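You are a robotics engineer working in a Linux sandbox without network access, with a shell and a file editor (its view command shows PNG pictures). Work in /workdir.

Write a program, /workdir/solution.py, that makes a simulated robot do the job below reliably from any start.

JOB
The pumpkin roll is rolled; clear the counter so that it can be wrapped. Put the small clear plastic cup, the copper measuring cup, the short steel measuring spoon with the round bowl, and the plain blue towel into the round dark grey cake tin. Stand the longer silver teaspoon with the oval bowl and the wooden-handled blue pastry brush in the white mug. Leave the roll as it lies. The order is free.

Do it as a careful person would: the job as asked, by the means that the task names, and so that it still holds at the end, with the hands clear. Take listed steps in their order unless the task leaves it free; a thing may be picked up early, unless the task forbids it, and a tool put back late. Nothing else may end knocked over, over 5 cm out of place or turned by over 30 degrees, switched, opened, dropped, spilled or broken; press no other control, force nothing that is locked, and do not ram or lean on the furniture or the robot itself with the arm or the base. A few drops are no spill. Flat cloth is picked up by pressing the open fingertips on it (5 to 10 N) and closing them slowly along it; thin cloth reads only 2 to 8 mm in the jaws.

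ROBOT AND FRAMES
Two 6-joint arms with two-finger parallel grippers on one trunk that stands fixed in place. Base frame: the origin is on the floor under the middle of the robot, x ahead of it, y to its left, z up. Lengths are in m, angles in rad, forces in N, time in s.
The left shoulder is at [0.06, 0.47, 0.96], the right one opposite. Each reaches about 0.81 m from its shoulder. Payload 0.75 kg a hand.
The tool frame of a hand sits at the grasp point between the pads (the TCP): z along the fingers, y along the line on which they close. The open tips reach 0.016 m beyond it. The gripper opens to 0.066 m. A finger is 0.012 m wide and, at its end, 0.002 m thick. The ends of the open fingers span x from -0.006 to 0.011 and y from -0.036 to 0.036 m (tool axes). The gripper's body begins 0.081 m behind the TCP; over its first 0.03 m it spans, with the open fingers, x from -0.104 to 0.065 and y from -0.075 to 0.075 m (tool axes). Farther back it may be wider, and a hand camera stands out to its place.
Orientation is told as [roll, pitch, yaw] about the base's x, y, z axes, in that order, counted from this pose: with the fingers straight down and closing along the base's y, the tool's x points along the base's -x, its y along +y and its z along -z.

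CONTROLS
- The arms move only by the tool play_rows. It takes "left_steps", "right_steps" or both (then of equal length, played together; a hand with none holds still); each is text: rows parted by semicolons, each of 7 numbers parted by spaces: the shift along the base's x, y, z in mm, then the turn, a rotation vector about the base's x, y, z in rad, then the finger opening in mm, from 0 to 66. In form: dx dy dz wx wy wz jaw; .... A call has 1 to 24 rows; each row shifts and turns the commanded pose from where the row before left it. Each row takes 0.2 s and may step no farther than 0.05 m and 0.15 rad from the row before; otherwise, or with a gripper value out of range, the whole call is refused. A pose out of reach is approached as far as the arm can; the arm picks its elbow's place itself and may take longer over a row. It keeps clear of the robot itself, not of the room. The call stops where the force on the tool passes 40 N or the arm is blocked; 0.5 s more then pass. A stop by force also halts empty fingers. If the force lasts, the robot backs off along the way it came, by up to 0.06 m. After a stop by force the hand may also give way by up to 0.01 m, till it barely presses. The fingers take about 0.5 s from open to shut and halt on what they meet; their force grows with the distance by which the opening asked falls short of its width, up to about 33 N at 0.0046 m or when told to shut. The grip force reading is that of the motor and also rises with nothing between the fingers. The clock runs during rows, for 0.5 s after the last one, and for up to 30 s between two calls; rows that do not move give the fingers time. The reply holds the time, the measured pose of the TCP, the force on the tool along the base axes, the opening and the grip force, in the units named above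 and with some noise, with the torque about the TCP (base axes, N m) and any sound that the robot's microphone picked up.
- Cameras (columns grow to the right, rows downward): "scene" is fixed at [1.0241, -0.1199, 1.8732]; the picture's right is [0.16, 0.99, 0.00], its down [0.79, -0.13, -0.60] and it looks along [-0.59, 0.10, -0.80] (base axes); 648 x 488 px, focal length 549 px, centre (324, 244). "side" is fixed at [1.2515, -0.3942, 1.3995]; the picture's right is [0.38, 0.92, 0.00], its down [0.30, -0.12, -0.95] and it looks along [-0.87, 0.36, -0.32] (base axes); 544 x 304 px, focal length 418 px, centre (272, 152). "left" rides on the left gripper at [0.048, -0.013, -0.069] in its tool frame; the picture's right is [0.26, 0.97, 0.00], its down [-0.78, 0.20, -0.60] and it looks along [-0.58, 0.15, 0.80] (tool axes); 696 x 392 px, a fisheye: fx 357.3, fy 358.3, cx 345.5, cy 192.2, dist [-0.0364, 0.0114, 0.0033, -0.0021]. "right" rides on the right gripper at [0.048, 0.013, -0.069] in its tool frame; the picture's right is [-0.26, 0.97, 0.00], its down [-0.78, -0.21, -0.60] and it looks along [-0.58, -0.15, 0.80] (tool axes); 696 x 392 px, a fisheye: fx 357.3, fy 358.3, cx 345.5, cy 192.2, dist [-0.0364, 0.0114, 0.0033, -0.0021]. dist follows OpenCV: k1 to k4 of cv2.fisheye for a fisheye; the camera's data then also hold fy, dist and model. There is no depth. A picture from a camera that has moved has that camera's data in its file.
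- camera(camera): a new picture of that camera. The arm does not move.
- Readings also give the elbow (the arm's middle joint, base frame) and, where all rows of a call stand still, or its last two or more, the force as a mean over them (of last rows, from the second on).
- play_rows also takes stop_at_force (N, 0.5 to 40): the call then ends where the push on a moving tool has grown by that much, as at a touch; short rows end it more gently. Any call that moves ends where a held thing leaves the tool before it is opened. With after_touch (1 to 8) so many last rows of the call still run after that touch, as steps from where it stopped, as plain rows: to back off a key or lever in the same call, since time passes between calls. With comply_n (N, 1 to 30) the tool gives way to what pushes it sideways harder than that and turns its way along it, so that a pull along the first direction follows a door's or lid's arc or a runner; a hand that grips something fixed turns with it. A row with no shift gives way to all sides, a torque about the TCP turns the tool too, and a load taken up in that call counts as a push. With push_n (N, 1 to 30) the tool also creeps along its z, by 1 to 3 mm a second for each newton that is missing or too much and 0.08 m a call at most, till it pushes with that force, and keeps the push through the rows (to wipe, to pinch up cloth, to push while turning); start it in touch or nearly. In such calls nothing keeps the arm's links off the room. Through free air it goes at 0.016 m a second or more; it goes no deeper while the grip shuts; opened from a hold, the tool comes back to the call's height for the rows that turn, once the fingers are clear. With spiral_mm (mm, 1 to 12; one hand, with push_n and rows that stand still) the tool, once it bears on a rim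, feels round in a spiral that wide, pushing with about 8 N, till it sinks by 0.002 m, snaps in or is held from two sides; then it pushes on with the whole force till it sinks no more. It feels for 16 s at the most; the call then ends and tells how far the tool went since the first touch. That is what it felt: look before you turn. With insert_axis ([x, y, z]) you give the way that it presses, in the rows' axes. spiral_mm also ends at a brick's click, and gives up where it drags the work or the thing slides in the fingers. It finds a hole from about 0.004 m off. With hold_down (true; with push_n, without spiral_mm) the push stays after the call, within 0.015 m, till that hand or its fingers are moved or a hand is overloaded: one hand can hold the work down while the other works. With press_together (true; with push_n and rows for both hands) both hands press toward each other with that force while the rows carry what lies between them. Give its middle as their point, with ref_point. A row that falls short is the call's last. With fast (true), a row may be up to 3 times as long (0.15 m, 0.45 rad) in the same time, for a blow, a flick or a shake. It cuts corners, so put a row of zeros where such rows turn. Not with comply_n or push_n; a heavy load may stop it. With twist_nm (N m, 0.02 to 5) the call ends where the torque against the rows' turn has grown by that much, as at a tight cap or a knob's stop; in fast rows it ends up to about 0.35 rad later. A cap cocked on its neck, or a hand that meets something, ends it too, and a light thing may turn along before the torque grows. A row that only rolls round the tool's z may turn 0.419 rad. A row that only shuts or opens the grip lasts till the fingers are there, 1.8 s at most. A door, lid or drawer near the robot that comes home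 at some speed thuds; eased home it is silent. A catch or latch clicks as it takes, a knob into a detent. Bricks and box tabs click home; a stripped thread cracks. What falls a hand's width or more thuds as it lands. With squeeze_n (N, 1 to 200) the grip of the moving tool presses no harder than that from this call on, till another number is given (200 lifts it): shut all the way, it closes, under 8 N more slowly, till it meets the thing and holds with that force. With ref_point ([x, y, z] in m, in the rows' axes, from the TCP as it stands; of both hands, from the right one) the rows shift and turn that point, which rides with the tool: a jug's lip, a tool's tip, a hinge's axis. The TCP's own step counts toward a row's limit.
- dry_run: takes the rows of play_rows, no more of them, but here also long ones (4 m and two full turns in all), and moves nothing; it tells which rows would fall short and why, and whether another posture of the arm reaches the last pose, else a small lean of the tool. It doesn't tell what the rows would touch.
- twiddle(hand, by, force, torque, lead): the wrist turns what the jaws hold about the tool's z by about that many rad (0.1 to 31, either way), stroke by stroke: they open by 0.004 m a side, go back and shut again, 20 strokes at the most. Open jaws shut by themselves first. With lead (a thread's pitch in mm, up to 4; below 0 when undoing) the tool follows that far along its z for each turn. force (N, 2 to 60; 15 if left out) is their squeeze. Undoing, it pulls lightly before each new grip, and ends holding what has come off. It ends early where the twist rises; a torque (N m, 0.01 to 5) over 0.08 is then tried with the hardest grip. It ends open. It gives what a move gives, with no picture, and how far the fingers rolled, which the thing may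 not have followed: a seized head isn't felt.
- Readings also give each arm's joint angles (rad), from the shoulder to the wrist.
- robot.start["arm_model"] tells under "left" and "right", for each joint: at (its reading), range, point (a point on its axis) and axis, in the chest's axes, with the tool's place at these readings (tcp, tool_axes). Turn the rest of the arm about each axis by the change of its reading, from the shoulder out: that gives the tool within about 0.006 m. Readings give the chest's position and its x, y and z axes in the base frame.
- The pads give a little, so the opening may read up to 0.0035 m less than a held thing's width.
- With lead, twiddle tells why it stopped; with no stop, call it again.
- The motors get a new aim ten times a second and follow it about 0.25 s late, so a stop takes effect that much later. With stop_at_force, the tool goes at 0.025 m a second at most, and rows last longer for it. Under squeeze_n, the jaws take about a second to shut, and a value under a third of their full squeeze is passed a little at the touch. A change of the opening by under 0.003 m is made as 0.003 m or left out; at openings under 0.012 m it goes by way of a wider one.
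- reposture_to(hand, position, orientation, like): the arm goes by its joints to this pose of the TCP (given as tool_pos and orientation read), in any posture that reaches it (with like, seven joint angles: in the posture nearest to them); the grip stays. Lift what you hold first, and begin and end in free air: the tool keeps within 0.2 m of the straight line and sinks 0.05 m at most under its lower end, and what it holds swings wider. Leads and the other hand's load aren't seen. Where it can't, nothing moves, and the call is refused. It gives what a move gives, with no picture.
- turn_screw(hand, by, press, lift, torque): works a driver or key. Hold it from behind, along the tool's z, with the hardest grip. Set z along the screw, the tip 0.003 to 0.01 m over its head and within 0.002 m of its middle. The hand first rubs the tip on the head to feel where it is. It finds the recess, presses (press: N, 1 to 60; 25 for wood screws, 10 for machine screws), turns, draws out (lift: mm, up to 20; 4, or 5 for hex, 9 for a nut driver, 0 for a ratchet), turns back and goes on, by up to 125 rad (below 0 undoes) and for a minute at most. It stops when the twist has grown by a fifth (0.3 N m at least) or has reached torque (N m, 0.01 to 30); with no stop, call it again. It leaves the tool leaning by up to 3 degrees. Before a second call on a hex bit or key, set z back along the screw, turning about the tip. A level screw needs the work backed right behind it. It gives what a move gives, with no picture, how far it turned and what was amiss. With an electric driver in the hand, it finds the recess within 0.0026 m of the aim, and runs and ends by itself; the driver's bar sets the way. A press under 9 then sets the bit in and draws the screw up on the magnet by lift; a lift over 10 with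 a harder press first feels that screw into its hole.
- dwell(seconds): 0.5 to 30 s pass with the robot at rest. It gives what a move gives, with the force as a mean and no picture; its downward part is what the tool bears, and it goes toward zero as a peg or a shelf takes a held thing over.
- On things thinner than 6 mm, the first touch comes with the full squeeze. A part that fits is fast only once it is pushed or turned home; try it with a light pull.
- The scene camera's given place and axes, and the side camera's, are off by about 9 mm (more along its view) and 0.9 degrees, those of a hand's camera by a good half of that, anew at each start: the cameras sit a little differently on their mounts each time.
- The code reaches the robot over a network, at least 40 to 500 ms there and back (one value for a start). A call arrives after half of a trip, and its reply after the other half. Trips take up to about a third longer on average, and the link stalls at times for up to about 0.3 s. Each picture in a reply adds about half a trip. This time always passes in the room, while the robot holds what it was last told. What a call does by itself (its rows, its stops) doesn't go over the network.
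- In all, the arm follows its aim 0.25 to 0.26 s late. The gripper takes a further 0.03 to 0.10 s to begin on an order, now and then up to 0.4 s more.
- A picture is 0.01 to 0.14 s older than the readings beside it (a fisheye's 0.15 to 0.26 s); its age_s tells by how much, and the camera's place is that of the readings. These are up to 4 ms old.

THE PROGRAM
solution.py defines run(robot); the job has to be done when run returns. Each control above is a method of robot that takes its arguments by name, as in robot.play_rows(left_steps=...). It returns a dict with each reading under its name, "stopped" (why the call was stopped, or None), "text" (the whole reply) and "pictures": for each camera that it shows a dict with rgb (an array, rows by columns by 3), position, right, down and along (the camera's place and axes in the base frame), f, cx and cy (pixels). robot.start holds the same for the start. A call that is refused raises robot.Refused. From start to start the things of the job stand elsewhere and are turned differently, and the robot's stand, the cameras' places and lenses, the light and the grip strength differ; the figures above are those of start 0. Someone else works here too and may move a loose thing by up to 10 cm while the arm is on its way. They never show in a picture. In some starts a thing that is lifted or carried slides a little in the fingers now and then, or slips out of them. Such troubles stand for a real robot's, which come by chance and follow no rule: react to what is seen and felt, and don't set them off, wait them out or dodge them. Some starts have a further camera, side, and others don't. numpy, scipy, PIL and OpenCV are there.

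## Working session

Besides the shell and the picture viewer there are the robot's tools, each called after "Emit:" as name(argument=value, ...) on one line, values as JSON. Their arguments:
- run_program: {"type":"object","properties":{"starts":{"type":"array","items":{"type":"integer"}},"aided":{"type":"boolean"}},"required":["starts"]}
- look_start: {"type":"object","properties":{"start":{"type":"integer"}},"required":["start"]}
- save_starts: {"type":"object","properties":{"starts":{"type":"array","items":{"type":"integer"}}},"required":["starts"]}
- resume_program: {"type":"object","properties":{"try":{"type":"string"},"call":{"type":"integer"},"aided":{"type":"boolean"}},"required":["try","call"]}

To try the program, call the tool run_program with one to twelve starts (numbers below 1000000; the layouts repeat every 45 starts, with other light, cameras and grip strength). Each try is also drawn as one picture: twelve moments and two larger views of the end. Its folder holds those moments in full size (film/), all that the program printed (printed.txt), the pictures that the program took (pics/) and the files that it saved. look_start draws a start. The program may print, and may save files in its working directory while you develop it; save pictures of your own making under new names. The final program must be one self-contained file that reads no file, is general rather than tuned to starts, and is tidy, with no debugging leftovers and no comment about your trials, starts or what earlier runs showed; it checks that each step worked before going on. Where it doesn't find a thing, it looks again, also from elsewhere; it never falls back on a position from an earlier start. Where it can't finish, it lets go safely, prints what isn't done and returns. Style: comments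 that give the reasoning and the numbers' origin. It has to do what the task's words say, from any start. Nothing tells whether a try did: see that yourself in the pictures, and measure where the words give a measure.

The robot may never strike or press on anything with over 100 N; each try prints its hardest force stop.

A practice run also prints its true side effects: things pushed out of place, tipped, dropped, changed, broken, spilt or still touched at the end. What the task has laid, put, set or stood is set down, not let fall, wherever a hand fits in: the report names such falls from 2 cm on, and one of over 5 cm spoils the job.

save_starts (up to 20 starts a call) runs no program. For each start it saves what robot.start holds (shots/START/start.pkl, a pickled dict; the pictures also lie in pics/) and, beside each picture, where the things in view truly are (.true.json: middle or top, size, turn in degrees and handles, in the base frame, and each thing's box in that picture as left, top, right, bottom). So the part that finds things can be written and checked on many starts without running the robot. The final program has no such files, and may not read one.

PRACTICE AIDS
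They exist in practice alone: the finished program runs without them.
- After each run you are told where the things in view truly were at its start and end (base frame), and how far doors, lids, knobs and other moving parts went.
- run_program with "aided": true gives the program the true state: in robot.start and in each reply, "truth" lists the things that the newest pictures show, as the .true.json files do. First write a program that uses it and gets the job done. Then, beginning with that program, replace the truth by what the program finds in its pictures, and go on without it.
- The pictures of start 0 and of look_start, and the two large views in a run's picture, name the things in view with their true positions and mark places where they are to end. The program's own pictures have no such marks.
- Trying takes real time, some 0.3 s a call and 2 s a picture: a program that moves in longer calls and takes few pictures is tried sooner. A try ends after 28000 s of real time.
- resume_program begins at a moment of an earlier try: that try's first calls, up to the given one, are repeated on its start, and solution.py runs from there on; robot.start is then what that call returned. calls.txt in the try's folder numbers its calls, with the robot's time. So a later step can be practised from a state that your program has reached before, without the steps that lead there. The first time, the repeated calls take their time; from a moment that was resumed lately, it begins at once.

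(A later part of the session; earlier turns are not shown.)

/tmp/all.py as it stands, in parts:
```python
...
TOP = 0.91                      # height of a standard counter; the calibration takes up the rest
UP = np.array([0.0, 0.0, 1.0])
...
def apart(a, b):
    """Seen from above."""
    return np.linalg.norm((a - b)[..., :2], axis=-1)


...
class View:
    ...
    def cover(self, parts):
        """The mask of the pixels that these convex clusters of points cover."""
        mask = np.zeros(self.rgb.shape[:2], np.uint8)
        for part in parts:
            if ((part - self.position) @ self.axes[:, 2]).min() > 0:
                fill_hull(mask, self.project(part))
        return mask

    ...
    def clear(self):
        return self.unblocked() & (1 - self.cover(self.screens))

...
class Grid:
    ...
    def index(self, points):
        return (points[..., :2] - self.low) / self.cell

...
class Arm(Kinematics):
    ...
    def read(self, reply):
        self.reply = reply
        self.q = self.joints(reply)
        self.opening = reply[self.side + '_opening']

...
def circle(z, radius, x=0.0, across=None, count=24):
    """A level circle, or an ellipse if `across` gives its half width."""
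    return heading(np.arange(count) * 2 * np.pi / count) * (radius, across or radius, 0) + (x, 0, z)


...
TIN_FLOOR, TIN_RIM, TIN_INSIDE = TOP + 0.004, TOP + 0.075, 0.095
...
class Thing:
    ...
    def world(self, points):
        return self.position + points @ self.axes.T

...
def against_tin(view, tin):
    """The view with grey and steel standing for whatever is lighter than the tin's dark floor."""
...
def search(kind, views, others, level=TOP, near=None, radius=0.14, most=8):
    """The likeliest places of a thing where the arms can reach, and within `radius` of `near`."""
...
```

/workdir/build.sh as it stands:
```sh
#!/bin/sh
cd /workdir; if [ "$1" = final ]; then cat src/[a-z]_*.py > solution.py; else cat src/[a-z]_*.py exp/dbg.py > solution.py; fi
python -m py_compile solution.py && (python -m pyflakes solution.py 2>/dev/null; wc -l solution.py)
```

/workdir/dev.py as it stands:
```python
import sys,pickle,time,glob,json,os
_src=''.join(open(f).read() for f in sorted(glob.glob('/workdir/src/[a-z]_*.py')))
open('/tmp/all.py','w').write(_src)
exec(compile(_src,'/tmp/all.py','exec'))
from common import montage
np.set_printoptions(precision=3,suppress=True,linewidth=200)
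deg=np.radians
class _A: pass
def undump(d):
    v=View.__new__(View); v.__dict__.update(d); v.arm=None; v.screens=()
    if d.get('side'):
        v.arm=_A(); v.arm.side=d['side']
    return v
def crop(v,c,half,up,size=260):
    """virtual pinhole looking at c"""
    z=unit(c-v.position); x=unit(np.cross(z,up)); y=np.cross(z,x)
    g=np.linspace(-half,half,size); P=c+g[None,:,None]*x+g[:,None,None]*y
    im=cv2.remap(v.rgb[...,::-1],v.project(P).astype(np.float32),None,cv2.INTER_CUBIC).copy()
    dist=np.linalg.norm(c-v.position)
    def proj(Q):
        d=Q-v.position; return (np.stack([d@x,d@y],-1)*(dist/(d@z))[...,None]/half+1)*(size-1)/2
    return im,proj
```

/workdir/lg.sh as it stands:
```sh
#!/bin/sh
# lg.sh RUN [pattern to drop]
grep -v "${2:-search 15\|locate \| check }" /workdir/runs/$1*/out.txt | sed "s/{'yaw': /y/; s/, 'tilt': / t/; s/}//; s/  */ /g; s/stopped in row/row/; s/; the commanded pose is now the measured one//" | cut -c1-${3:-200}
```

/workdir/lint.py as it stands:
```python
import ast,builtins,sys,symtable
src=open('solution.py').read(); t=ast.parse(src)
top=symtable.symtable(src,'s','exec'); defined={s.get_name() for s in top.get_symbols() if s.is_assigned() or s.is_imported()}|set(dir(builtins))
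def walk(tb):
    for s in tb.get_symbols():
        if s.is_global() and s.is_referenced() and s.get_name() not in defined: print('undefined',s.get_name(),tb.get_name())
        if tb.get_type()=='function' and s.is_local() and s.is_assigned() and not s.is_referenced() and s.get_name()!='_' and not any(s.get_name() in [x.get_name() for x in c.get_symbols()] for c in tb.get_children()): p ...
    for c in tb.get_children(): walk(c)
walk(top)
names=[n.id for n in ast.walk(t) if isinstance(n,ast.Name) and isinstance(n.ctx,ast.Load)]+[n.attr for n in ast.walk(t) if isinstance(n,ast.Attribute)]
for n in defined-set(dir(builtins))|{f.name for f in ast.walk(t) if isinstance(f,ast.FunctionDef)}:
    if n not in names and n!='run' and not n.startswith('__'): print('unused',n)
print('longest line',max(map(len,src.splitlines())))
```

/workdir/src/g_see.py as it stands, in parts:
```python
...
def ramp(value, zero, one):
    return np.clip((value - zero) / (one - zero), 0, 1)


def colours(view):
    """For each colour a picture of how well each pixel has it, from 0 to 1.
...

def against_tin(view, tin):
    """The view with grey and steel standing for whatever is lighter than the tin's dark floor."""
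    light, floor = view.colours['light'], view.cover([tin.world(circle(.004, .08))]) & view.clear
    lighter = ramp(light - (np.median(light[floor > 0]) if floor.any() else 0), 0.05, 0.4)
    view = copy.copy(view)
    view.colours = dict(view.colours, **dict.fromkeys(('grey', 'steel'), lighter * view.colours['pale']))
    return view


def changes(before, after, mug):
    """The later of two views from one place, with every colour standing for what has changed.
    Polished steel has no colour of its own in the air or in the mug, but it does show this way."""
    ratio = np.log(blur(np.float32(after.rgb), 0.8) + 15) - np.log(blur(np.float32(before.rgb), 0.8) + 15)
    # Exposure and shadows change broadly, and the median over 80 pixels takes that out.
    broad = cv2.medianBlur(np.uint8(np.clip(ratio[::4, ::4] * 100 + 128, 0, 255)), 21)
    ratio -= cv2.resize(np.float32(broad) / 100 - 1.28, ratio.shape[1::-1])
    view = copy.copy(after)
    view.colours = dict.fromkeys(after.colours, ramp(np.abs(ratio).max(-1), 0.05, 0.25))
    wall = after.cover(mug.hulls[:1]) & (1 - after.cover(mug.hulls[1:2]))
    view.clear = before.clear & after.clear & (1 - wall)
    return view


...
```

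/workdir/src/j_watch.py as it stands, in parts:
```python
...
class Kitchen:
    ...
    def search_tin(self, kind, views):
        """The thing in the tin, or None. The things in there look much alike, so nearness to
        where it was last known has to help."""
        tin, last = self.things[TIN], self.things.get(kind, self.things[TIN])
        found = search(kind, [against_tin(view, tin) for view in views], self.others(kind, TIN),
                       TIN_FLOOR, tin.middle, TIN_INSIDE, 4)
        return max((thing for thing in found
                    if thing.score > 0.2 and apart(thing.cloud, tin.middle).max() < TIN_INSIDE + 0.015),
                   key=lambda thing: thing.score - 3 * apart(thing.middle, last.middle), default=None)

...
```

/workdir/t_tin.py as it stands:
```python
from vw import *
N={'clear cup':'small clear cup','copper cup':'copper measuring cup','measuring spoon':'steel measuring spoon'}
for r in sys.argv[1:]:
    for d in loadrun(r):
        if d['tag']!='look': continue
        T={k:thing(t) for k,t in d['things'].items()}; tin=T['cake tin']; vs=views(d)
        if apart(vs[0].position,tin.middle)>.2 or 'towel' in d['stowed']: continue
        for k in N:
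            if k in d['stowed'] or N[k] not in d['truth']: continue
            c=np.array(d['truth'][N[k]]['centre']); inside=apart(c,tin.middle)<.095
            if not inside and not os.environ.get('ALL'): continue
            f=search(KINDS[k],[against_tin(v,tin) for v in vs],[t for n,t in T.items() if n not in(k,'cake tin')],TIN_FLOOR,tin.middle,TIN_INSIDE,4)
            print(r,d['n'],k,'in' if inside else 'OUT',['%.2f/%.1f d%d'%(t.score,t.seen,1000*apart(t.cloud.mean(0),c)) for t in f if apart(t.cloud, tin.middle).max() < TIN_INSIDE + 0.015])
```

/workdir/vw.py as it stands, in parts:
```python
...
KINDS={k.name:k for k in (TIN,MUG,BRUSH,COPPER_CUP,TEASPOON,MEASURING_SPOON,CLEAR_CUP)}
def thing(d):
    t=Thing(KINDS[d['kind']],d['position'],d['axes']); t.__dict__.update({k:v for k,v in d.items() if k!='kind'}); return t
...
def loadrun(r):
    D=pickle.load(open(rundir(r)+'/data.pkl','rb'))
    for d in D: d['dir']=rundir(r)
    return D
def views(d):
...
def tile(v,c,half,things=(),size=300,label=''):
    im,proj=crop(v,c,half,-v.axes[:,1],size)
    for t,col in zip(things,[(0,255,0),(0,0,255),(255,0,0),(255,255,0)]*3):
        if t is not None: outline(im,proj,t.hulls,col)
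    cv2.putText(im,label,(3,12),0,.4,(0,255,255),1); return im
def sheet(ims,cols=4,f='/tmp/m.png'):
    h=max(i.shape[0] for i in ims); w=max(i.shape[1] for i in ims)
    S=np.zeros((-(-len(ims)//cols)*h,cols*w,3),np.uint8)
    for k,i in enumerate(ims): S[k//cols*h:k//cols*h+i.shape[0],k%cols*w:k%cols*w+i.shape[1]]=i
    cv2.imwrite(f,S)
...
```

```bash
cd /workdir && cat > t_tin2.py <<'EOF'
from vw import *
ims=[]
for r,n in [('014_start0',213),('014_start3',190),('016_start1',159),('016_start2',133),('014_start0',55),('013_start0',96)]:
    d=[d for d in loadrun(r) if d['n']==n and d['tag']=='look'][0]
    T={k:thing(t) for k,t in d['things'].items()}; tin=T['cake tin']; vs=views(d); k='measuring spoon'
    f=search(KINDS[k],[against_tin(v,tin) for v in vs],[t for n,t in T.items() if n not in(k,'cake tin')],TIN_FLOOR,tin.middle,TIN_INSIDE,4)
    f=[t for t in f if apart(t.cloud, tin.middle).max() < TIN_INSIDE + 0.015]
    v=vs[0]
    ims.append(tile(v,tin.middle*(1,1,0)+UP*TOP,.13,f[:1],380,'%s %d'%(r,n)))
sheet(ims,3)
EOF
python t_tin2.py
```

```text
(no output)
```

View /tmp/m.png

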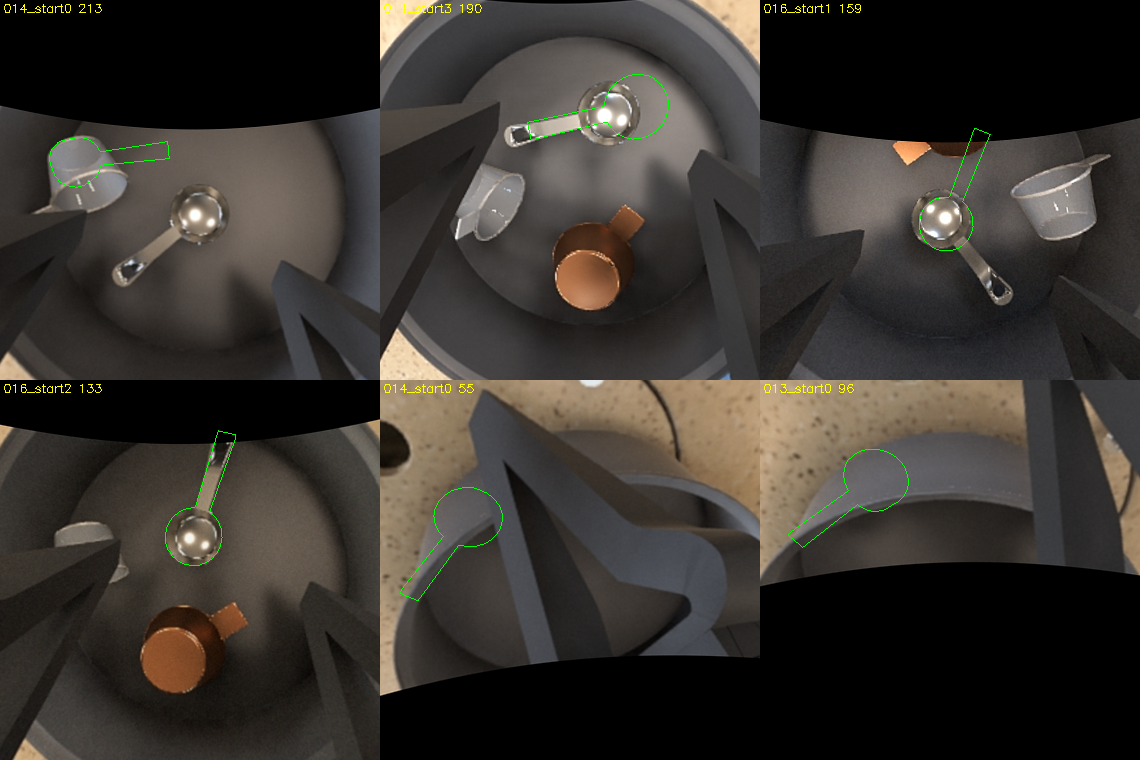

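```bash
cd /workdir && python - <<'EOF'
import re
p='src/g_see.py'; s=open(p).read()
a=s.index('def against_tin'); b=s.index('def changes')
s=s[:a]+'''def against_tin(view, tin):
    """What shows through the tin's mouth, with grey and steel standing for whatever is lighter
    than its dark floor."""
    view = copy.copy(view)
    view.clear = view.clear & view.cover([tin.world(circle(TIN_RIM - TOP, TIN_INSIDE))])
    light = view.colours['light']
    floor = cv2.resize(cv2.medianBlur(np.uint8(np.clip(light[::4, ::4] * 60 + 170, 0, 255)), 31), light.shape[::-1])
    lighter = ramp(light - (floor - 170.0) / 60, 0.05, 0.4).astype(np.float32)
    view.colours = dict(view.colours, grey=lighter * view.colours['pale'],
                        steel=lighter * (1 - view.colours['copper']))
    return view


'''+s[b:]
open(p,'w').write(s)
EOF
./build.sh && cat dev.py | head -30; ALL=1 python t_tin.py 013_start0 014_start0 014_start3 015_start0 016_start1 016_start2 2>&1 | grep -v "OUT \[\]" | cut -c1-130
```

```text
2099 solution.py
import sys,pickle,time,glob,json,os
_src=''.join(open(f).read() for f in sorted(glob.glob('/workdir/src/[a-z]_*.py')))
open('/tmp/all.py','w').write(_src)
exec(compile(_src,'/tmp/all.py','exec'))
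from common import montage
np.set_printoptions(precision=3,suppress=True,linewidth=200)
deg=np.radians
class _A: pass
def undump(d):
    v=View.__new__(View); v.__dict__.update(d); v.arm=None; v.screens=()
    if d.get('side'):
        v.arm=_A(); v.arm.side=d['side']
    return v
def crop(v,c,half,up,size=260):
    """virtual pinhole looking at c"""
    z=unit(c-v.position); x=unit(np.cross(z,up)); y=np.cross(z,x)
    g=np.linspace(-half,half,size); P=c+g[None,:,None]*x+g[:,None,None]*y
    im=cv2.remap(v.rgb[...,::-1],v.project(P).astype(np.float32),None,cv2.INTER_CUBIC).copy()
    dist=np.linalg.norm(c-v.position)
    def proj(Q):
        d=Q-v.position; return (np.stack([d@x,d@y],-1)*(dist/(d@z))[...,None]/half+1)*(size-1)/2
    return im,proj
013_start0 57 measuring spoon OUT ['0.05/0.3 d184']
013_start0 96 measuring spoon OUT ['0.02/0.7 d172']
013_start0 128 measuring spoon OUT ['0.06/0.8 d158', '0.04/1.1 d113']
013_start0 168 measuring spoon OUT ['0.10/0.7 d135', '0.07/0.4 d213', '0.06/0.8 d223']
013_start0 175 measuring spoon OUT ['0.21/0.3 d216', '0.11/0.6 d186', '0.07/0.8 d167']
013_start0 198 measuring spoon OUT ['0.17/0.3 d212', '0.10/0.7 d188', '0.07/0.8 d165']
013_start0 207 measuring spoon OUT ['0.18/0.3 d216', '0.07/0.8 d167']
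013_start0 478 measuring spoon OUT ['0.07/0.8 d217', '0.05/0.6 d195', '0.04/0.4 d165', '0.02/0.7 d186']
013_start0 1291 measuring spoon OUT ['0.14/1.4 d160']
014_start0 79 clear cup in ['0.31/1.1 d3']
014_start0 79 measuring spoon OUT ['0.28/0.4 d152', '0.07/0.9 d207']
014_start0 152 measuring spoon OUT ['0.17/0.4 d170', '0.03/1.3 d177']
014_start0 189 measuring spoon OUT ['0.19/0.4 d170', '0.03/1.2 d182']
014_start0 213 measuring spoon in ['0.22/1.2 d10', '0.17/1.2 d7', '0.13/0.8 d61']
014_start3 67 clear cup OUT ['0.06/0.4 d223']
014_start3 67 measuring spoon OUT ['0.05/0.4 d182', '0.02/0.2 d135']
014_start3 91 clear cup in ['0.48/1.1 d5', '0.06/1.0 d81', '0.03/1.0 d91']
014_start3 91 measuring spoon OUT ['0.19/0.4 d174', '0.10/0.6 d217', '0.06/1.0 d143', '0.06/0.8 d188']
014_start3 98 measuring spoon OUT ['0.06/0.3 d163']
014_start3 122 copper cup in []
014_start3 122 measuring spoon OUT ['0.22/0.2 d130', '0.12/0.3 d218', '0.10/0.8 d107']
014_start3 129 measuring spoon OUT ['0.17/0.2 d187', '0.04/1.0 d186']
014_start3 157 measuring spoon OUT ['0.17/0.2 d188', '0.05/0.9 d186']
014_start3 190 measuring spoon in ['0.35/1.3 d4', '0.20/1.3 d31', '0.08/0.5 d75', '0.04/0.4 d115']
015_start0 75 clear cup in ['0.32/1.2 d7']
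015_start0 75 measuring spoon OUT ['0.20/1.0 d152']
016_start1 57 clear cup OUT ['0.02/0.5 d165']
016_start1 57 measuring spoon OUT ['0.03/0.6 d155']
016_start1 89 clear cup in ['0.46/1.0 d11', '0.12/0.3 d127', '0.10/1.2 d120']
016_start1 89 measuring spoon OUT ['0.24/0.5 d159', '0.09/0.9 d136', '0.04/0.6 d219']
016_start1 104 clear cup in ['0.57/1.6 d9', '0.14/1.0 d108', '0.07/1.4 d111', '0.04/1.4 d83']
016_start1 104 measuring spoon OUT ['0.25/0.6 d154', '0.11/1.2 d113', '0.11/1.4 d230']
016_start1 131 copper cup in ['0.06/1.2 d8']
016_start1 131 measuring spoon OUT ['0.11/0.3 d169', '0.06/1.1 d205']
016_start1 138 measuring spoon OUT ['0.05/0.6 d207', '0.04/0.6 d131']
016_start1 159 measuring spoon in ['0.34/1.1 d7', '0.22/1.0 d10']
016_start2 77 clear cup in ['0.12/1.0 d8']
016_start2 77 measuring spoon OUT ['0.30/0.4 d153']
016_start2 105 copper cup in ['0.54/1.1 d8']
016_start2 112 measuring spoon OUT ['0.03/0.9 d131']
016_start2 133 measuring spoon in ['0.40/1.1 d7', '0.13/0.4 d93', '0.10/1.0 d73']
```

```bash
cd /workdir && python - <<'EOF'
p='src/g_see.py'; s=open(p).read()
a=s.index('def against_tin'); b=s.index('def changes')
s=s[:a]+'''def against_tin(view, tin):
    """What shows through the tin's mouth, with grey and steel standing for whatever is lighter
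    than its dark floor."""
    shades, view = view.colours, copy.copy(view)
    view.clear = view.clear & view.cover([tin.world(circle(TIN_RIM - TOP, TIN_INSIDE))])
    floor = np.percentile(shades['light'][view.clear > 0], 70) if view.clear.any() else 0
    lighter = ramp(shades['light'] - floor, 0, 0.35)
    view.colours = dict(shades, grey=lighter * shades['pale'], steel=lighter * (1 - shades['copper']))
    return view


'''+s[b:]
open(p,'w').write(s)
EOF
./build.sh; ALL=1 python t_tin.py 013_start0 014_start0 014_start3 015_start0 016_start1 016_start2 2>&1 | grep -v "OUT \[\]" | grep -v "OUT \['0.[01]" | cut -c1-130
```

```text
2097 solution.py
014_start0 79 clear cup in ['0.48/1.1 d10']
014_start0 79 measuring spoon OUT ['0.36/0.3 d143']
014_start0 213 measuring spoon in ['0.33/0.4 d77', '0.23/1.2 d10']
014_start3 91 clear cup in ['0.46/1.1 d6', '0.14/1.3 d46']
014_start3 91 measuring spoon OUT ['0.21/0.3 d171', '0.13/0.8 d134', '0.07/0.9 d217']
014_start3 122 copper cup in ['0.39/0.8 d10']
014_start3 190 measuring spoon in ['0.29/1.3 d20', '0.15/0.7 d46']
015_start0 75 clear cup in ['0.52/1.2 d7']
015_start0 75 measuring spoon OUT ['0.22/0.9 d155', '0.11/0.8 d164', '0.10/1.1 d172']
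016_start1 89 clear cup in ['0.39/1.0 d11', '0.13/0.9 d114', '0.07/1.1 d43']
016_start1 89 measuring spoon OUT ['0.31/0.4 d166', '0.15/1.0 d179', '0.13/0.8 d125']
016_start1 104 clear cup in ['0.54/1.6 d9', '0.07/1.4 d102', '0.06/2.0 d74']
016_start1 104 measuring spoon OUT ['0.26/0.7 d155', '0.18/1.0 d160', '0.07/1.0 d217', '0.04/1.3 d171']
016_start1 131 copper cup in ['0.34/1.2 d8']
016_start1 159 measuring spoon in ['0.25/1.1 d6', '0.18/1.0 d11', '0.13/0.6 d67']
016_start2 77 clear cup in ['0.54/1.1 d7', '0.07/1.2 d66', '0.02/1.1 d98']
016_start2 77 measuring spoon OUT ['0.32/0.4 d153', '0.10/1.2 d168', '0.03/1.0 d216']
016_start2 105 copper cup in ['0.25/1.2 d11']
016_start2 133 measuring spoon in ['0.42/1.1 d7', '0.19/1.0 d27']
```

```bash
cd /workdir && python - <<'EOF'
p='src/j_watch.py'; s=open(p).read()
s=s.replace('''        return max((thing for thing in found
                    if thing.score > 0.2 and apart(thing.cloud, tin.middle).max() < TIN_INSIDE + 0.015),
''','''        return max((thing for thing in found if thing.score > 0.2 and thing.seen > 0.7
                    and apart(thing.cloud, tin.middle).max() < TIN_INSIDE + 0.015),
''')
open(p,'w').write(s)
EOF
./build.sh; python lint.py
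```

```text
2097 solution.py
unused local y0 finger_points
unused local y1 finger_points
unused local y palm_parts
unused local mark follow
unused local cube hulls
unused local kind fit
unused local half fit
unused local around showing
unused local yaws search
unused local spot search
unused local blue towel_shares
longest line 285
```

Emit:
run_program(starts=[2,6,7,9], aided=true)

```text
start 2: the program ran to its end; ended at 690 s after 322 calls; force stops 0; side effects: none; picture: runs/017_start2/film.png
truly, at the start (base frame, m): small clear cup middle [0.645, 0.117, 0.936], turned 132.0 degrees; cake tin middle [0.555, 0.3, 0.947], turned 90.0 degrees; copper measuring cup middle [0.668, 0.079, 0.925], turned 78.0 degrees; steel measuring spoon middle [0.55, 0.134, 0.917], turned 90.0 degrees; plain tea towel middle [0.569, 0.51, 0.912], its own corners [[0.671, 0.429, 0.91], [0.672, 0.435, 0.912], [0.664, 0.433, 0.914], [0.662, 0.431, 0.916]], 26% lying open; teaspoon middle [0.45, 0.08, 0.917], turned -180.0 degrees; mug middle [0.636, -0.091, 0.957], turned -65.0 degrees; pastry brush middle [0.48, 0.01, 0.916], turned 180.0 degrees; dial middle [0.61, -0.31, 0.958], turned to 0.0 degrees (shut 0.0, open 355.0); kitchen timer middle [0.61, -0.31, 0.927], turned 100.0 degrees; stand mixer speed dial middle [0.675, -0.667, 1.198], turned to 0.0 degrees (shut 0.0, open 120.0)
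truly, at the end (base frame, m): small clear cup middle [0.608, 0.267, 0.934], turned 179.0 degrees; cake tin middle [0.555, 0.301, 0.947], turned 89.0 degrees; copper measuring cup middle [0.559, 0.345, 0.929], turned -155.0 degrees; steel measuring spoon middle [0.537, 0.258, 0.917], turned -36.0 degrees; plain tea towel middle [0.565, 0.29, 0.939], its own corners [[0.644, 0.271, 0.914], [0.646, 0.276, 0.919], [0.644, 0.271, 0.927], [0.642, 0.265, 0.929]], 14% lying open; teaspoon middle [0.607, -0.081, 0.979], turned -1.0 degrees; mug middle [0.636, -0.091, 0.957], turned -65.0 degrees; pastry brush middle [0.613, -0.047, 1.007], turned 141.0 degrees; dial middle [0.61, -0.31, 0.958], turned to 0.0 degrees (shut 0.0, open 355.0); kitchen timer middle [0.61, -0.31, 0.927], turned 100.0 degrees; pumpkin roll middle [0.58, 0.681, 0.945]
truly, parts that move: dial turns from 0 (shut) to 355 (open) degrees: 0 at the start, 0 to 0 on the way, 0 at the end; stand mixer speed dial turns from 0 (shut) to 120 (open) degrees: 0 at the start, 0 to 0 on the way, 0 at the end; kitchen scale tare button slides from 0 (shut) to 2 (open) mm: -0 at the start, -0 to -0 on the way, -0 at the end
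the fingers did not get to the clear cup
no longer in its place: pastry brush
The counter is cleared.

start 6: the program ran to its end; ended at 698 s after 350 calls; force stops 3, the hardest at 40 N; side effects: none; picture: runs/017_start6/film.png
truly, at the start (base frame, m): small clear cup middle [0.595, 0.018, 0.936], turned 132.0 degrees; cake tin middle [0.505, 0.2, 0.947], turned 90.0 degrees; copper measuring cup middle [0.618, -0.021, 0.925], turned 78.0 degrees; steel measuring spoon middle [0.5, 0.034, 0.917], turned 90.0 degrees; plain tea towel middle [0.519, 0.41, 0.912], its own corners [[0.621, 0.329, 0.91], [0.622, 0.335, 0.912], [0.614, 0.334, 0.914], [0.612, 0.331, 0.916]], 26% lying open; teaspoon middle [0.44, -0.041, 0.917], turned -177.0 degrees; mug middle [0.654, -0.218, 0.957], turned -66.0 degrees; pastry brush middle [0.43, -0.09, 0.916], turned -180.0 degrees; pumpkin roll middle [0.53, 0.582, 0.945]; steel handled bowl middle [0.478, 0.751, 0.984], turned -110.0 degrees; right sink cover middle [0.619, 0.503, 0.903], turned 90.0 degrees
truly, at the end (base frame, m): small clear cup middle [0.546, 0.169, 0.931], turned 126.0 degrees; cake tin middle [0.505, 0.2, 0.947], turned 90.0 degrees; copper measuring cup middle [0.515, 0.245, 0.929], turned -159.0 degrees; steel measuring spoon middle [0.472, 0.176, 0.917], turned 114.0 degrees; plain tea towel middle [0.509, 0.201, 0.944], its own corners [[0.599, 0.187, 0.914], [0.596, 0.191, 0.916], [0.594, 0.188, 0.923], [0.595, 0.186, 0.926]], 10% lying open; teaspoon middle [0.659, -0.214, 0.979], turned 130.0 degrees; mug middle [0.654, -0.218, 0.957], turned -66.0 degrees; pastry brush middle [0.618, -0.211, 1.007], turned -140.0 degrees; dial middle [0.56, -0.41, 0.958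], turned to 0.7 degrees (shut 0.0, open 355.0); kitchen timer middle [0.56, -0.41, 0.927], turned 100.0 degrees; pumpkin roll middle [0.53, 0.582, 0.945]; right sink cover middle [0.619, 0.503, 0.903], turned 90.0 degrees; steel handled bowl middle [0.478, 0.751, 0.984], turned -110.0 degrees; kitchen scale middle [0.64, -0.56, 0.919], turned 90.0 degrees
truly, parts that move: dial turns from 0 (shut) to 355 (open) degrees: 0 at the start, 0 to 0.7 on the way, 0.7 at the end; kitchen scale tare button slides from 0 (shut) to 2 (open) mm: -0 at the start, -0 to -0 on the way, -0 at the end; stand mixer speed dial turns from 0 (shut) to 120 (open) degrees: 0 at the start, 0 to 0 on the way, 0 at the end; tap lever turns from 0 (shut) to 55 (open) degrees: 0 at the start, 0 to 0 on the way, 0 at the end
the left arm stopped: stopped in row 3 (left hand): the force on the tool passed its limit at 40 N (the readings are from after the stop); the commanded pose is now the measured one
the left arm stopped: stopped in row 3 (left hand): the force on the tool passed its limit at 40 N (the readings are from after the stop); the commanded pose is now the measured one
the left arm stopped: stopped in row 6 (left hand): the force on the tool passed its limit at 40 N (the readings are from after the stop); the commanded pose is now the measured one
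the fingers did not get to the teaspoon
The counter is cleared.

start 7: the program ran to its end; ended at 577 s after 280 calls; force stops 0; side effects: steel measuring spoon was let fall 2 cm into its place; picture: runs/017_start7/film.png
truly, at the start (base frame, m): small clear cup middle [0.545, 0.067, 0.936], turned 132.0 degrees; cake tin middle [0.455, 0.25, 0.947], turned 90.0 degrees; copper measuring cup middle [0.568, 0.029, 0.925], turned 78.0 degrees; steel measuring spoon middle [0.45, 0.084, 0.917], turned 90.0 degrees; plain tea towel middle [0.469, 0.46, 0.912], its own corners [[0.571, 0.379, 0.91], [0.572, 0.385, 0.912], [0.564, 0.383, 0.914], [0.562, 0.381, 0.916]], 26% lying open; teaspoon middle [0.35, 0.03, 0.917], turned -180.0 degrees; mug middle [0.509, -0.213, 0.957], turned 10.0 degrees; pastry brush middle [0.38, -0.04, 0.916], turned 180.0 degrees; dial middle [0.51, -0.36, 0.958], turned to 0.0 degrees (shut 0.0, open 355.0); kitchen timer middle [0.51, -0.36, 0.927], turned 100.0 degrees; stand mixer speed dial middle [0.575, -0.717, 1.198], turned to 0.0 degrees (shut 0.0, open 120.0); kitchen scale middle [0.59, -0.51, 0.919], turned 90.0 degrees; left sink cover middle [0.57, 0.257, 0.903], turned 90.0 degrees; kitchen scale tare button middle [0.676, -0.455, 0.929], slid to -0.0 (shut 0.0, open 0.002)
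truly, at the end (base frame, m): small clear cup middle [0.467, 0.194, 0.936], turned 37.0 degrees; cake tin middle [0.455, 0.25, 0.947], turned 90.0 degrees; copper measuring cup middle [0.48, 0.29, 0.929], turned -176.0 degrees; steel measuring spoon middle [0.427, 0.205, 0.917], turned -72.0 degrees; plain tea towel middle [0.448, 0.236, 0.942], its own corners [[0.459, 0.268, 0.915], [0.46, 0.274, 0.917], [0.44, 0.272, 0.915], [0.429, 0.264, 0.915]], 11% lying open; teaspoon middle [0.502, -0.203, 0.978], turned -152.0 degrees; mug middle [0.509, -0.213, 0.957], turned 10.0 degrees; pastry brush middle [0.518, -0.234, 1.009], turned -21.0 degrees; dial middle [0.51, -0.36, 0.958], turned to 0.0 degrees (shut 0.0, open 355.0); kitchen timer middle [0.51, -0.36, 0.927], turned 100.0 degrees; pumpkin roll middle [0.48, 0.631, 0.945]; right sink cover middle [0.57, 0.553, 0.903], turned 90.0 degrees; kitchen scale middle [0.59, -0.51, 0.919], turned 90.0 degrees; left sink cover middle [0.57, 0.257, 0.903], turned 90.0 degrees
truly, parts that move: dial turns from 0 (shut) to 355 (open) degrees: 0 at the start, 0 to 0 on the way, 0 at the end; stand mixer speed dial turns from 0 (shut) to 120 (open) degrees: 0 at the start, 0 to 0 on the way, 0 at the end; kitchen scale tare button slides from 0 (shut) to 2 (open) mm: -0 at the start, -0 to -0 on the way, -0 at the end; tap lever turns from 0 (shut) to 55 (open) degrees: 0 at the start, 0 to 0 on the way, 0 at the end
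no longer in its place: measuring spoon
The counter is cleared.

start 9: the program ran to its end; ended at 509 s after 270 calls; force stops 0; side effects: none; picture: runs/017_start9/film.png
truly, at the start (base frame, m): small clear cup middle [0.545, 0.067, 0.936], turned 132.0 degrees; cake tin middle [0.455, 0.25, 0.947], turned 90.0 degrees; copper measuring cup middle [0.568, 0.029, 0.925], turned 78.0 degrees; steel measuring spoon middle [0.45, 0.084, 0.917], turned 90.0 degrees; plain tea towel middle [0.469, 0.46, 0.912], its own corners [[0.571, 0.379, 0.91], [0.572, 0.385, 0.912], [0.564, 0.383, 0.914], [0.562, 0.381, 0.916]], 26% lying open; teaspoon middle [0.344, 0.056, 0.917], turned -37.0 degrees; mug middle [0.601, -0.149, 0.957], turned 9.0 degrees; pastry brush middle [0.38, -0.04, 0.916], turned 180.0 degrees; dial middle [0.51, -0.36, 0.958], turned to 0.0 degrees (shut 0.0, open 355.0); pumpkin roll middle [0.48, 0.631, 0.945]; kitchen timer middle [0.51, -0.36, 0.927], turned 100.0 degrees; stand mixer speed dial middle [0.575, -0.717, 1.198], turned to 0.0 degrees (shut 0.0, open 120.0); kitchen scale middle [0.59, -0.51, 0.919], turned 90.0 degrees; right sink cover middle [0.57, 0.553, 0.903], turned 90.0 degrees; steel handled bowl middle [0.428, 0.8, 0.984], turned -110.0 degrees; left sink cover middle [0.57, 0.257, 0.903], turned 90.0 degrees
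truly, at the end (base frame, m): small clear cup middle [0.525, 0.223, 0.934], turned -166.0 degrees; cake tin middle [0.455, 0.25, 0.947], turned 90.0 degrees; copper measuring cup middle [0.436, 0.206, 0.929], turned 8.0 degrees; steel measuring spoon middle [0.477, 0.276, 0.917], turned 41.0 degrees; plain tea towel middle [0.464, 0.25, 0.941], its own corners [[0.436, 0.173, 0.919], [0.474, 0.158, 0.915], [0.465, 0.158, 0.915], [0.457, 0.16, 0.92]], 11% lying open; teaspoon middle [0.578, -0.14, 0.976], turned -112.0 degrees; mug middle [0.601, -0.149, 0.957], turned 9.0 degrees; pastry brush middle [0.553, -0.155, 1.005], turned 171.0 degrees; dial middle [0.51, -0.36, 0.958], turned to 0.0 degrees (shut 0.0, open 355.0); kitchen timer middle [0.51, -0.36, 0.927], turned 100.0 degrees; pumpkin roll middle [0.48, 0.631, 0.945]; kitchen scale middle [0.59, -0.51, 0.919], turned 90.0 degrees; right sink cover middle [0.57, 0.553, 0.903], turned 90.0 degrees; left sink cover middle [0.57, 0.257, 0.903], turned 90.0 degrees; stand mixer speed dial middle [0.575, -0.717, 1.198], turned to 0.0 degrees (shut 0.0, open 120.0); kitchen scale tare button middle [0.676, -0.455, 0.929], slid to -0.0 (shut 0.0, open 0.002)
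truly, parts that move: dial turns from 0 (shut) to 355 (open) degrees: 0 at the start, 0 to 0 on the way, 0 at the end; stand mixer speed dial turns from 0 (shut) to 120 (open) degrees: 0 at the start, 0 to 0 on the way, 0 at the end; kitchen scale tare button slides from 0 (shut) to 2 (open) mm: -0 at the start, -0 to -0 on the way, -0 at the end; tap lever turns from 0 (shut) to 55 (open) degrees: 0 at the start, 0 to 0 on the way, 0 at the end
the fingers missed the teaspoon
the left arm stopped: stopped in row 8 (left hand): the held thing left the tool; the commanded pose is now the measured one
something has been moved before the towel was taken
The counter is cleared.
```

```bash
cd /workdir && ./lg.sh 017_start6 'search \|locate \| check ' 220
```

```text
[ 49 91s] calibrate True 15 10s
[ 49 91s] === stow clear cup
[ 56 131s] direct 11.5 ('left', 'tilt 33 cost 9.8 open 66', 'x 0.000', 'drop', 'tilt 16 cost 1.7 open 63') 1s
[ 58 140s] relay 9.1 ('right', 'tilt 58 cost 6.0 open 64', 'clear cup [399.5 40.5 929.7] yaw -177 rest 5') 7s
[ 65 158s] reach miss [ 0.8 -1. -0.8] turn [-0.5 -0.3 -0.3] F [-26.6 -16.8 0.4]
[ 66 161s] shut opening 44.4 grip 7.9
[ 67 163s] lifted opening 44.4
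[ 72 175s] reach miss [0.2 0.1 2.1] turn [ 0.1 -0.3 -0.2] F [1.2 5.7 5.2]
[ 72 175s] let go at opening 43.0
[ 74 178s] === stow clear cup
[ 81 188s] direct 4.6 ('left', 'tilt 10 cost 2.7 open 65', 'x 0.000', 'drop', 'tilt 10 cost 2.0 open 57') 1s
[ 90 209s] reach miss [-0.3 1.3 -1.5] turn [ 0.7 0. -0.1] F [ 0.9 -0.8 5.4]
[ 91 212s] shut opening 40.6 grip 6.8
[ 92 214s] lifted opening 40.3
[ 92 214s] drop tilt 10 cost 2.0 open 57 [525.1 178.4 938.9] lean 77 end -1
[ 96 222s] reach miss [-0.6 -2.7 0.7] turn [-0.1 0.1 -0.3] F [ 3.7 -2. 6.5]
[ 96 222s] let go at opening 40.3
[103 232s] === stow copper cup
[111 248s] direct 6.2 ('left', 'tilt 50 cost 3.3 open 66', 'x 0.000', 'drop', 'tilt 15 cost 2.9 open 66') 1s
[113 253s] STOPPED row 3 (left hand): the force on the tool passed its limit at 40 N (the readings are from after the stop) time: 253.2 left_tool_pos: [0.5396, -0.0325, 0.999] left_orientation: [-0.848, -0.087, 1.215] le
[113 253s] PRINT the left arm stopped: row 3 (left hand): the force on the tool passed its limit at 40 N (the readings are from after the stop)
[113 253s] let go at opening 64.0
[114 254s] === stow copper cup
[116 256s] STOPPED row 3 (left hand): the force on the tool passed its limit at 40 N (the readings are from after the stop) time: 256.2 left_tool_pos: [0.5412, -0.0281, 1.0061] left_orientation: [-0.826, 0.0, 1.239] left
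[116 256s] PRINT the left arm stopped: row 3 (left hand): the force on the tool passed its limit at 40 N (the readings are from after the stop)
[116 256s] === stow copper cup
[121 264s] STOPPED row 6 (left hand): the force on the tool passed its limit at 40 N (the readings are from after the stop) time: 263.8 left_tool_pos: [0.556, -0.0037, 1.0508] left_orientation: [-0.522, 0.595, 1.482] lef
[121 264s] PRINT the left arm stopped: row 6 (left hand): the force on the tool passed its limit at 40 N (the readings are from after the stop)
[121 264s] === stow copper cup
[129 273s] direct 5.6 ('left', 'tilt 49 cost 3.0 open 66', 'x 0.000', 'drop', 'tilt 20 cost 2.6 open 66') 1s
[137 289s] reach miss [-0. -0.3 2.8] turn [0. 0.2 0.1] F [-27.7 22.7 0.6]
[138 291s] shut opening 54.6 grip 11.5
[139 293s] lifted opening 54.6
[139 293s] drop tilt 23 cost 2.5 open 66 [518. 250.6 945.2] lean 72 end -1
[144 304s] reach miss [-0.6 -1.1 -3.1] turn [ 0.2 0.7 -0.2] F [ 4.4 -4.7 5.6]
[144 304s] let go at opening 54.6
[151 312s] === stow measuring spoon
[158 322s] direct 6.7 ('left', 'tilt 24 cost 4.3 open 28', 'x 0.033', 'drop', 'tilt 6 cost 2.4 open 20') 1s
[166 338s] reach miss [2.1 1. 2.2] turn [-0.4 -0.2 0.1] F [15.2 -9.6 14.7]
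[167 339s] shut opening 7.3 grip 30.1
[168 342s] lifted opening 7.3
[168 342s] drop tilt 6 cost 2.3 open 20 [466.2 174.1 947.8] lean 71 end 1
[172 349s] reach miss [-0.7 0. -1. ] turn [ 0.3 -0.2 -0.4] F [ 5.3 -2.5 6.9]
[172 349s] let go at opening 7.3
[179 358s] === stow teaspoon
[186 368s] direct inf None 1s
[189 378s] relay 4.5 ('right', 'tilt 14 cost 0.9 open 27', 'teaspoon [ 560.2 -322.5 914.5] yaw -42 rest 0') 7s
[196 396s] reach miss [2.2 2.1 5.5] turn [ 0.4 -0.4 -0.2] F [17.6 20. 2.4]
[197 396s] shut opening 4.6 grip 30.3
[198 398s] lifted opening 4.6
[202 406s] reach miss [2.1 2.1 1.7] turn [ 0.1 -0.5 -0. ] F [10. 2.6 10.8]
[202 406s] let go at opening 4.6
[204 409s] === stow teaspoon
[211 420s] direct inf None 1s
[213 429s] relay 4.1 ('right', 'tilt 31 cost 1.0 open 27', 'teaspoon [ 505.4 -187. 914.5] yaw -72 rest 0') 7s
[220 446s] reach miss [ 2.3 -0.3 2.6] turn [ 0.2 -0.4 -0.3] F [1.7 2.2 6.2]
[221 447s] shut opening 4.9 grip 29.8
[222 449s] lifted opening 4.9
[226 455s] reach miss [ 3.3 -1. 3.5] turn [ 0.7 -0.4 -0.2] F [3.5 4.3 4.7]
[226 455s] let go at opening 4.9
[228 458s] === stow teaspoon
[235 468s] direct 2.3 ('right', 'tilt 27 cost 1.1 open 27', 'x 0.090', 'drop', 'tilt 60 cost 1.2 open 23') 1s
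[242 480s] reach miss [3.9 1.3 9.4] turn [ 0.1 -1.2 -0.4] F [16.8 4.8 17.3]
[244 483s] PRINT the fingers did not get to the teaspoon
[244 483s] let go at opening 26.9
[245 484s] === stow teaspoon
[252 493s] direct 2.2 ('right', 'tilt 21 cost 1.1 open 27', 'x 0.090', 'drop', 'tilt 53 cost 1.2 open 23') 1s
[259 505s] reach miss [2. 0.2 2.3] turn [ 0.2 -0.7 0.1] F [2.4 0.8 6. ]
[260 506s] shut opening 7.3 grip 30.0
[261 508s] lifted opening 7.3
[261 508s] drop tilt 53 cost 1.0 open 23 [ 644.7 -227.7 1038.2] lean 22 end 1
[263 513s] drop tilt 53 cost 1.0 open 23 [ 644.7 -227.7 1038.2] lean 22 end 1
[265 515s] in hand teaspoon [ 649.9 -214.6 1047.1] sc 0.31 seen 0.41 shift [ 4.7 -0. 3.7] turn [ 0. -3.4 -0. ] TRUE@265 [ 665. -229. 1097.] y116.0 t75 0s
[265 515s] drop tilt 51 cost 0.9 open 23 [ 650.6 -234.5 1040.8] lean 25 end 1
[267 517s] in hand teaspoon [ 653.2 -219.3 1060.6] sc 0.30 seen 0.39 shift [-4.4 -0. -2.6] turn [-0. 1.7 -0. ] TRUE@267 [ 670. -236. 1104.] y118.0 t73 0s
[269 522s] reach miss [0.6 2. 4.3] turn [-0.1 -0.6 0.6] F [5.8 2.3 6.2]
[269 522s] let go at opening 7.0
[273 527s] standing teaspoon [ 628.1 -205.4 939.4] sc 0.26 seen 0.42 az 323 foot -20 [ 646.7 -218.9 975.3] TRUE@273 [ 660. -214. 979.] y128.0 t66 0s
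[273 527s] === stow pastry brush
[280 537s] direct 6.5 ('right', 'tilt 16 cost 0.7 open 44', 'x 0.055', 'drop', 'tilt 88 cost 5.8 open 40') 2s
[288 557s] reach miss [-0.1 2.1 1.6] turn [ 0.3 -0.3 0.3] F [3.1 2.2 8.5]
[289 558s] shut opening 21.0 grip 30.1
[290 560s] lifted opening 21.0
[290 560s] drop tilt 89 cost 5.6 open 40 [ 604. -212.2 1040.1] lean 24 end -1
[293 568s] drop tilt 92 cost 5.4 open 40 [ 606. -220.9 1039.4] lean 24 end -1
[295 570s] in hand pastry brush [ 572.9 -230.4 1191. ] sc 0.39 seen 0.30 shift [1. 0. 2.] turn [-0. 0. 0.] TRUE@295 [ 604. -214. 1124.] y-146.0 t108 0s
[297 574s] reach miss [0.6 1.9 2.2] turn [ 0.1 -0.5 0.2] F [-11.6 -2.1 1.9]
[297 574s] let go at opening 21.0
[301 579s] standing pastry brush [ 574.4 -240.2 1060.4] sc 0.27 seen 0.26 az 217 foot -36 [ 602.3 -219.1 1016.2] TRUE@301 [ 618. -211. 1007.] y-140.0 t119 1s
[301 579s] === audit
[321 628s] === towel
[327 644s] take the towel left tilt 0 cost 0.1 open 66 [512.7 412.4 936. ]
[332 650s] towel lies True
[338 668s] lower the towel into the tin left tilt 17 cost 1.1 open 35 [499. 201.6 974.2]
[342 677s] reach miss [ 0.9 -0.5 -2.1] turn [ 0.3 0.2 -0.2] F [ 3.2 -2.9 7.6]
[342 677s] let go at opening 6.3
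[349 693s] towel cm2 [89.2 0. ] [0.509, 0.201, 0.944]
[350 698s] PRINT The counter is cleared.
[350 698s] done cpu 118
```

View /workdir/runs/017_start6/film.png

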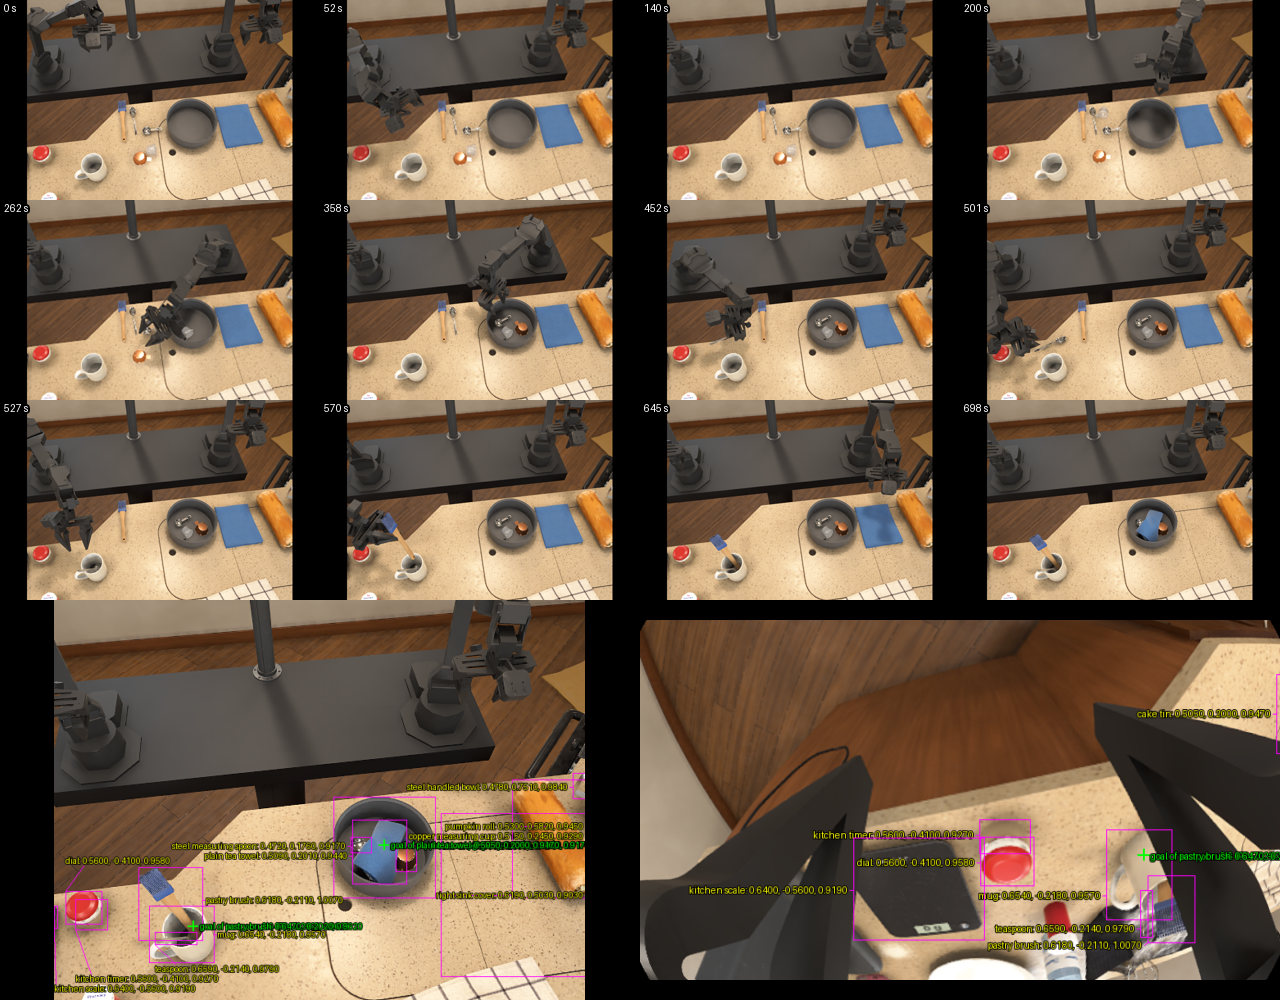

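```bash
cd /workdir && grep STOPPED runs/017_start6/out.txt | cut -c150-460; sed -n '108,124p' runs/017_start6/calls.txt | cut -c1-420; grep 'search 15' runs/017_start6/out.txt | cut -c1-190
```

```text
d pose is now the measured one time: 253.2 left_tool_pos: [0.5396, -0.0325, 0.999] left_orientation: [-0.848, -0.087, 1.215] left_force: [-19.7, 28.7, -6.1] left_ft_torque: [-0.22, -0.12, -0.18] left_opening: 0.0661 left_grasp_force: 0.0 left_joint angles: [0.942, 0.895, 0.0, 0.576, -0.574, 1.018, 2.258] left_
d pose is now the measured one time: 256.2 left_tool_pos: [0.5412, -0.0281, 1.0061] left_orientation: [-0.826, 0.0, 1.239] left_force: [5.9, -8.4, 7.1] left_ft_torque: [0.21, 0.27, 0.24] left_opening: 0.0661 left_grasp_force: 0.0 left_joint angles: [0.922, 0.871, 0.0, 0.588, -0.503, 1.011, 2.279] left_elbow: [
d pose is now the measured one time: 263.8 left_tool_pos: [0.556, -0.0037, 1.0508] left_orientation: [-0.522, 0.595, 1.482] left_force: [-23.4, 21.3, -9.7] left_ft_torque: [-0.15, -0.22, -0.05] left_opening: 0.0661 left_grasp_force: 0.0 left_joint angles: [0.737, 0.789, 0.0, 0.565, 0.101, 1.025, 2.363] left_el
108 247.0 s play_rows
109 248.4 s dwell
110 248.5 s camera
111 248.7 s camera
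112 251.9 s play_rows
113 253.2 s play_rows
114 254.0 s play_rows
115 255.1 s reposture_to
116 256.2 s play_rows
117 257.3 s reposture_to
118 260.3 s play_rows
119 261.7 s dwell
120 261.8 s camera
121 263.8 s play_rows
122 264.8 s reposture_to
123 266.5 s play_rows
124 267.9 s dwell
[ 49   91s]   search 15 cake tin [500.5 200.  947.5] yaw 0 rest 0 sc 0.54 seen 1.80 ['0.12', '0.10'] TRUE@49 [505. 200. 947.] {'yaw': 90.0, 'tilt': 0} 1s
[ 49   91s]   search 15 mug [ 642.  -202.5  957.5] yaw 293 rest 0 sc 0.39 seen 1.78 ['0.14', '0.10'] TRUE@49 [ 654. -218.  957.] {'yaw': -66.0, 'tilt': 0} 2s
[ 49   91s]   search 15 pastry brush [348.5 -90.5 915.5] yaw 0 rest 0 sc 0.48 seen 2.42 ['0.20', '0.17'] TRUE@49 [430. -90. 916.] {'yaw': -180.0, 'tilt': 0} 4s
[ 49   91s]   search 15 copper cup [609.5 -30.  925. ] yaw 77 rest 0 sc 0.49 seen 3.04 ['0.24', '0.22'] TRUE@49 [618. -21. 925.] {'yaw': 78.0, 'tilt': 180} 3s
[ 49   91s]   search 15 teaspoon [385.5 -44.5 914.5] yaw 3 rest 0 sc 0.51 seen 2.73 ['0.37', '0.28'] TRUE@49 [440. -41. 917.] {'yaw': -177.0, 'tilt': 0} 4s
[ 49   91s]   search 15 measuring spoon [492.5   9.5 917. ] yaw 87 rest 0 sc 0.63 seen 2.90 ['0.30', '0.27'] TRUE@49 [500.  34. 917.] {'yaw': 90.0, 'tilt': 0} 2s
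[ 49   91s]   search 15 clear cup [587.5  18.5 929.7] yaw 263 rest 5 sc 0.59 seen 2.33 ['0.27', '0.26'] TRUE@49 [595.  18. 936.] {'yaw': 132.0, 'tilt': 79} 4s
```

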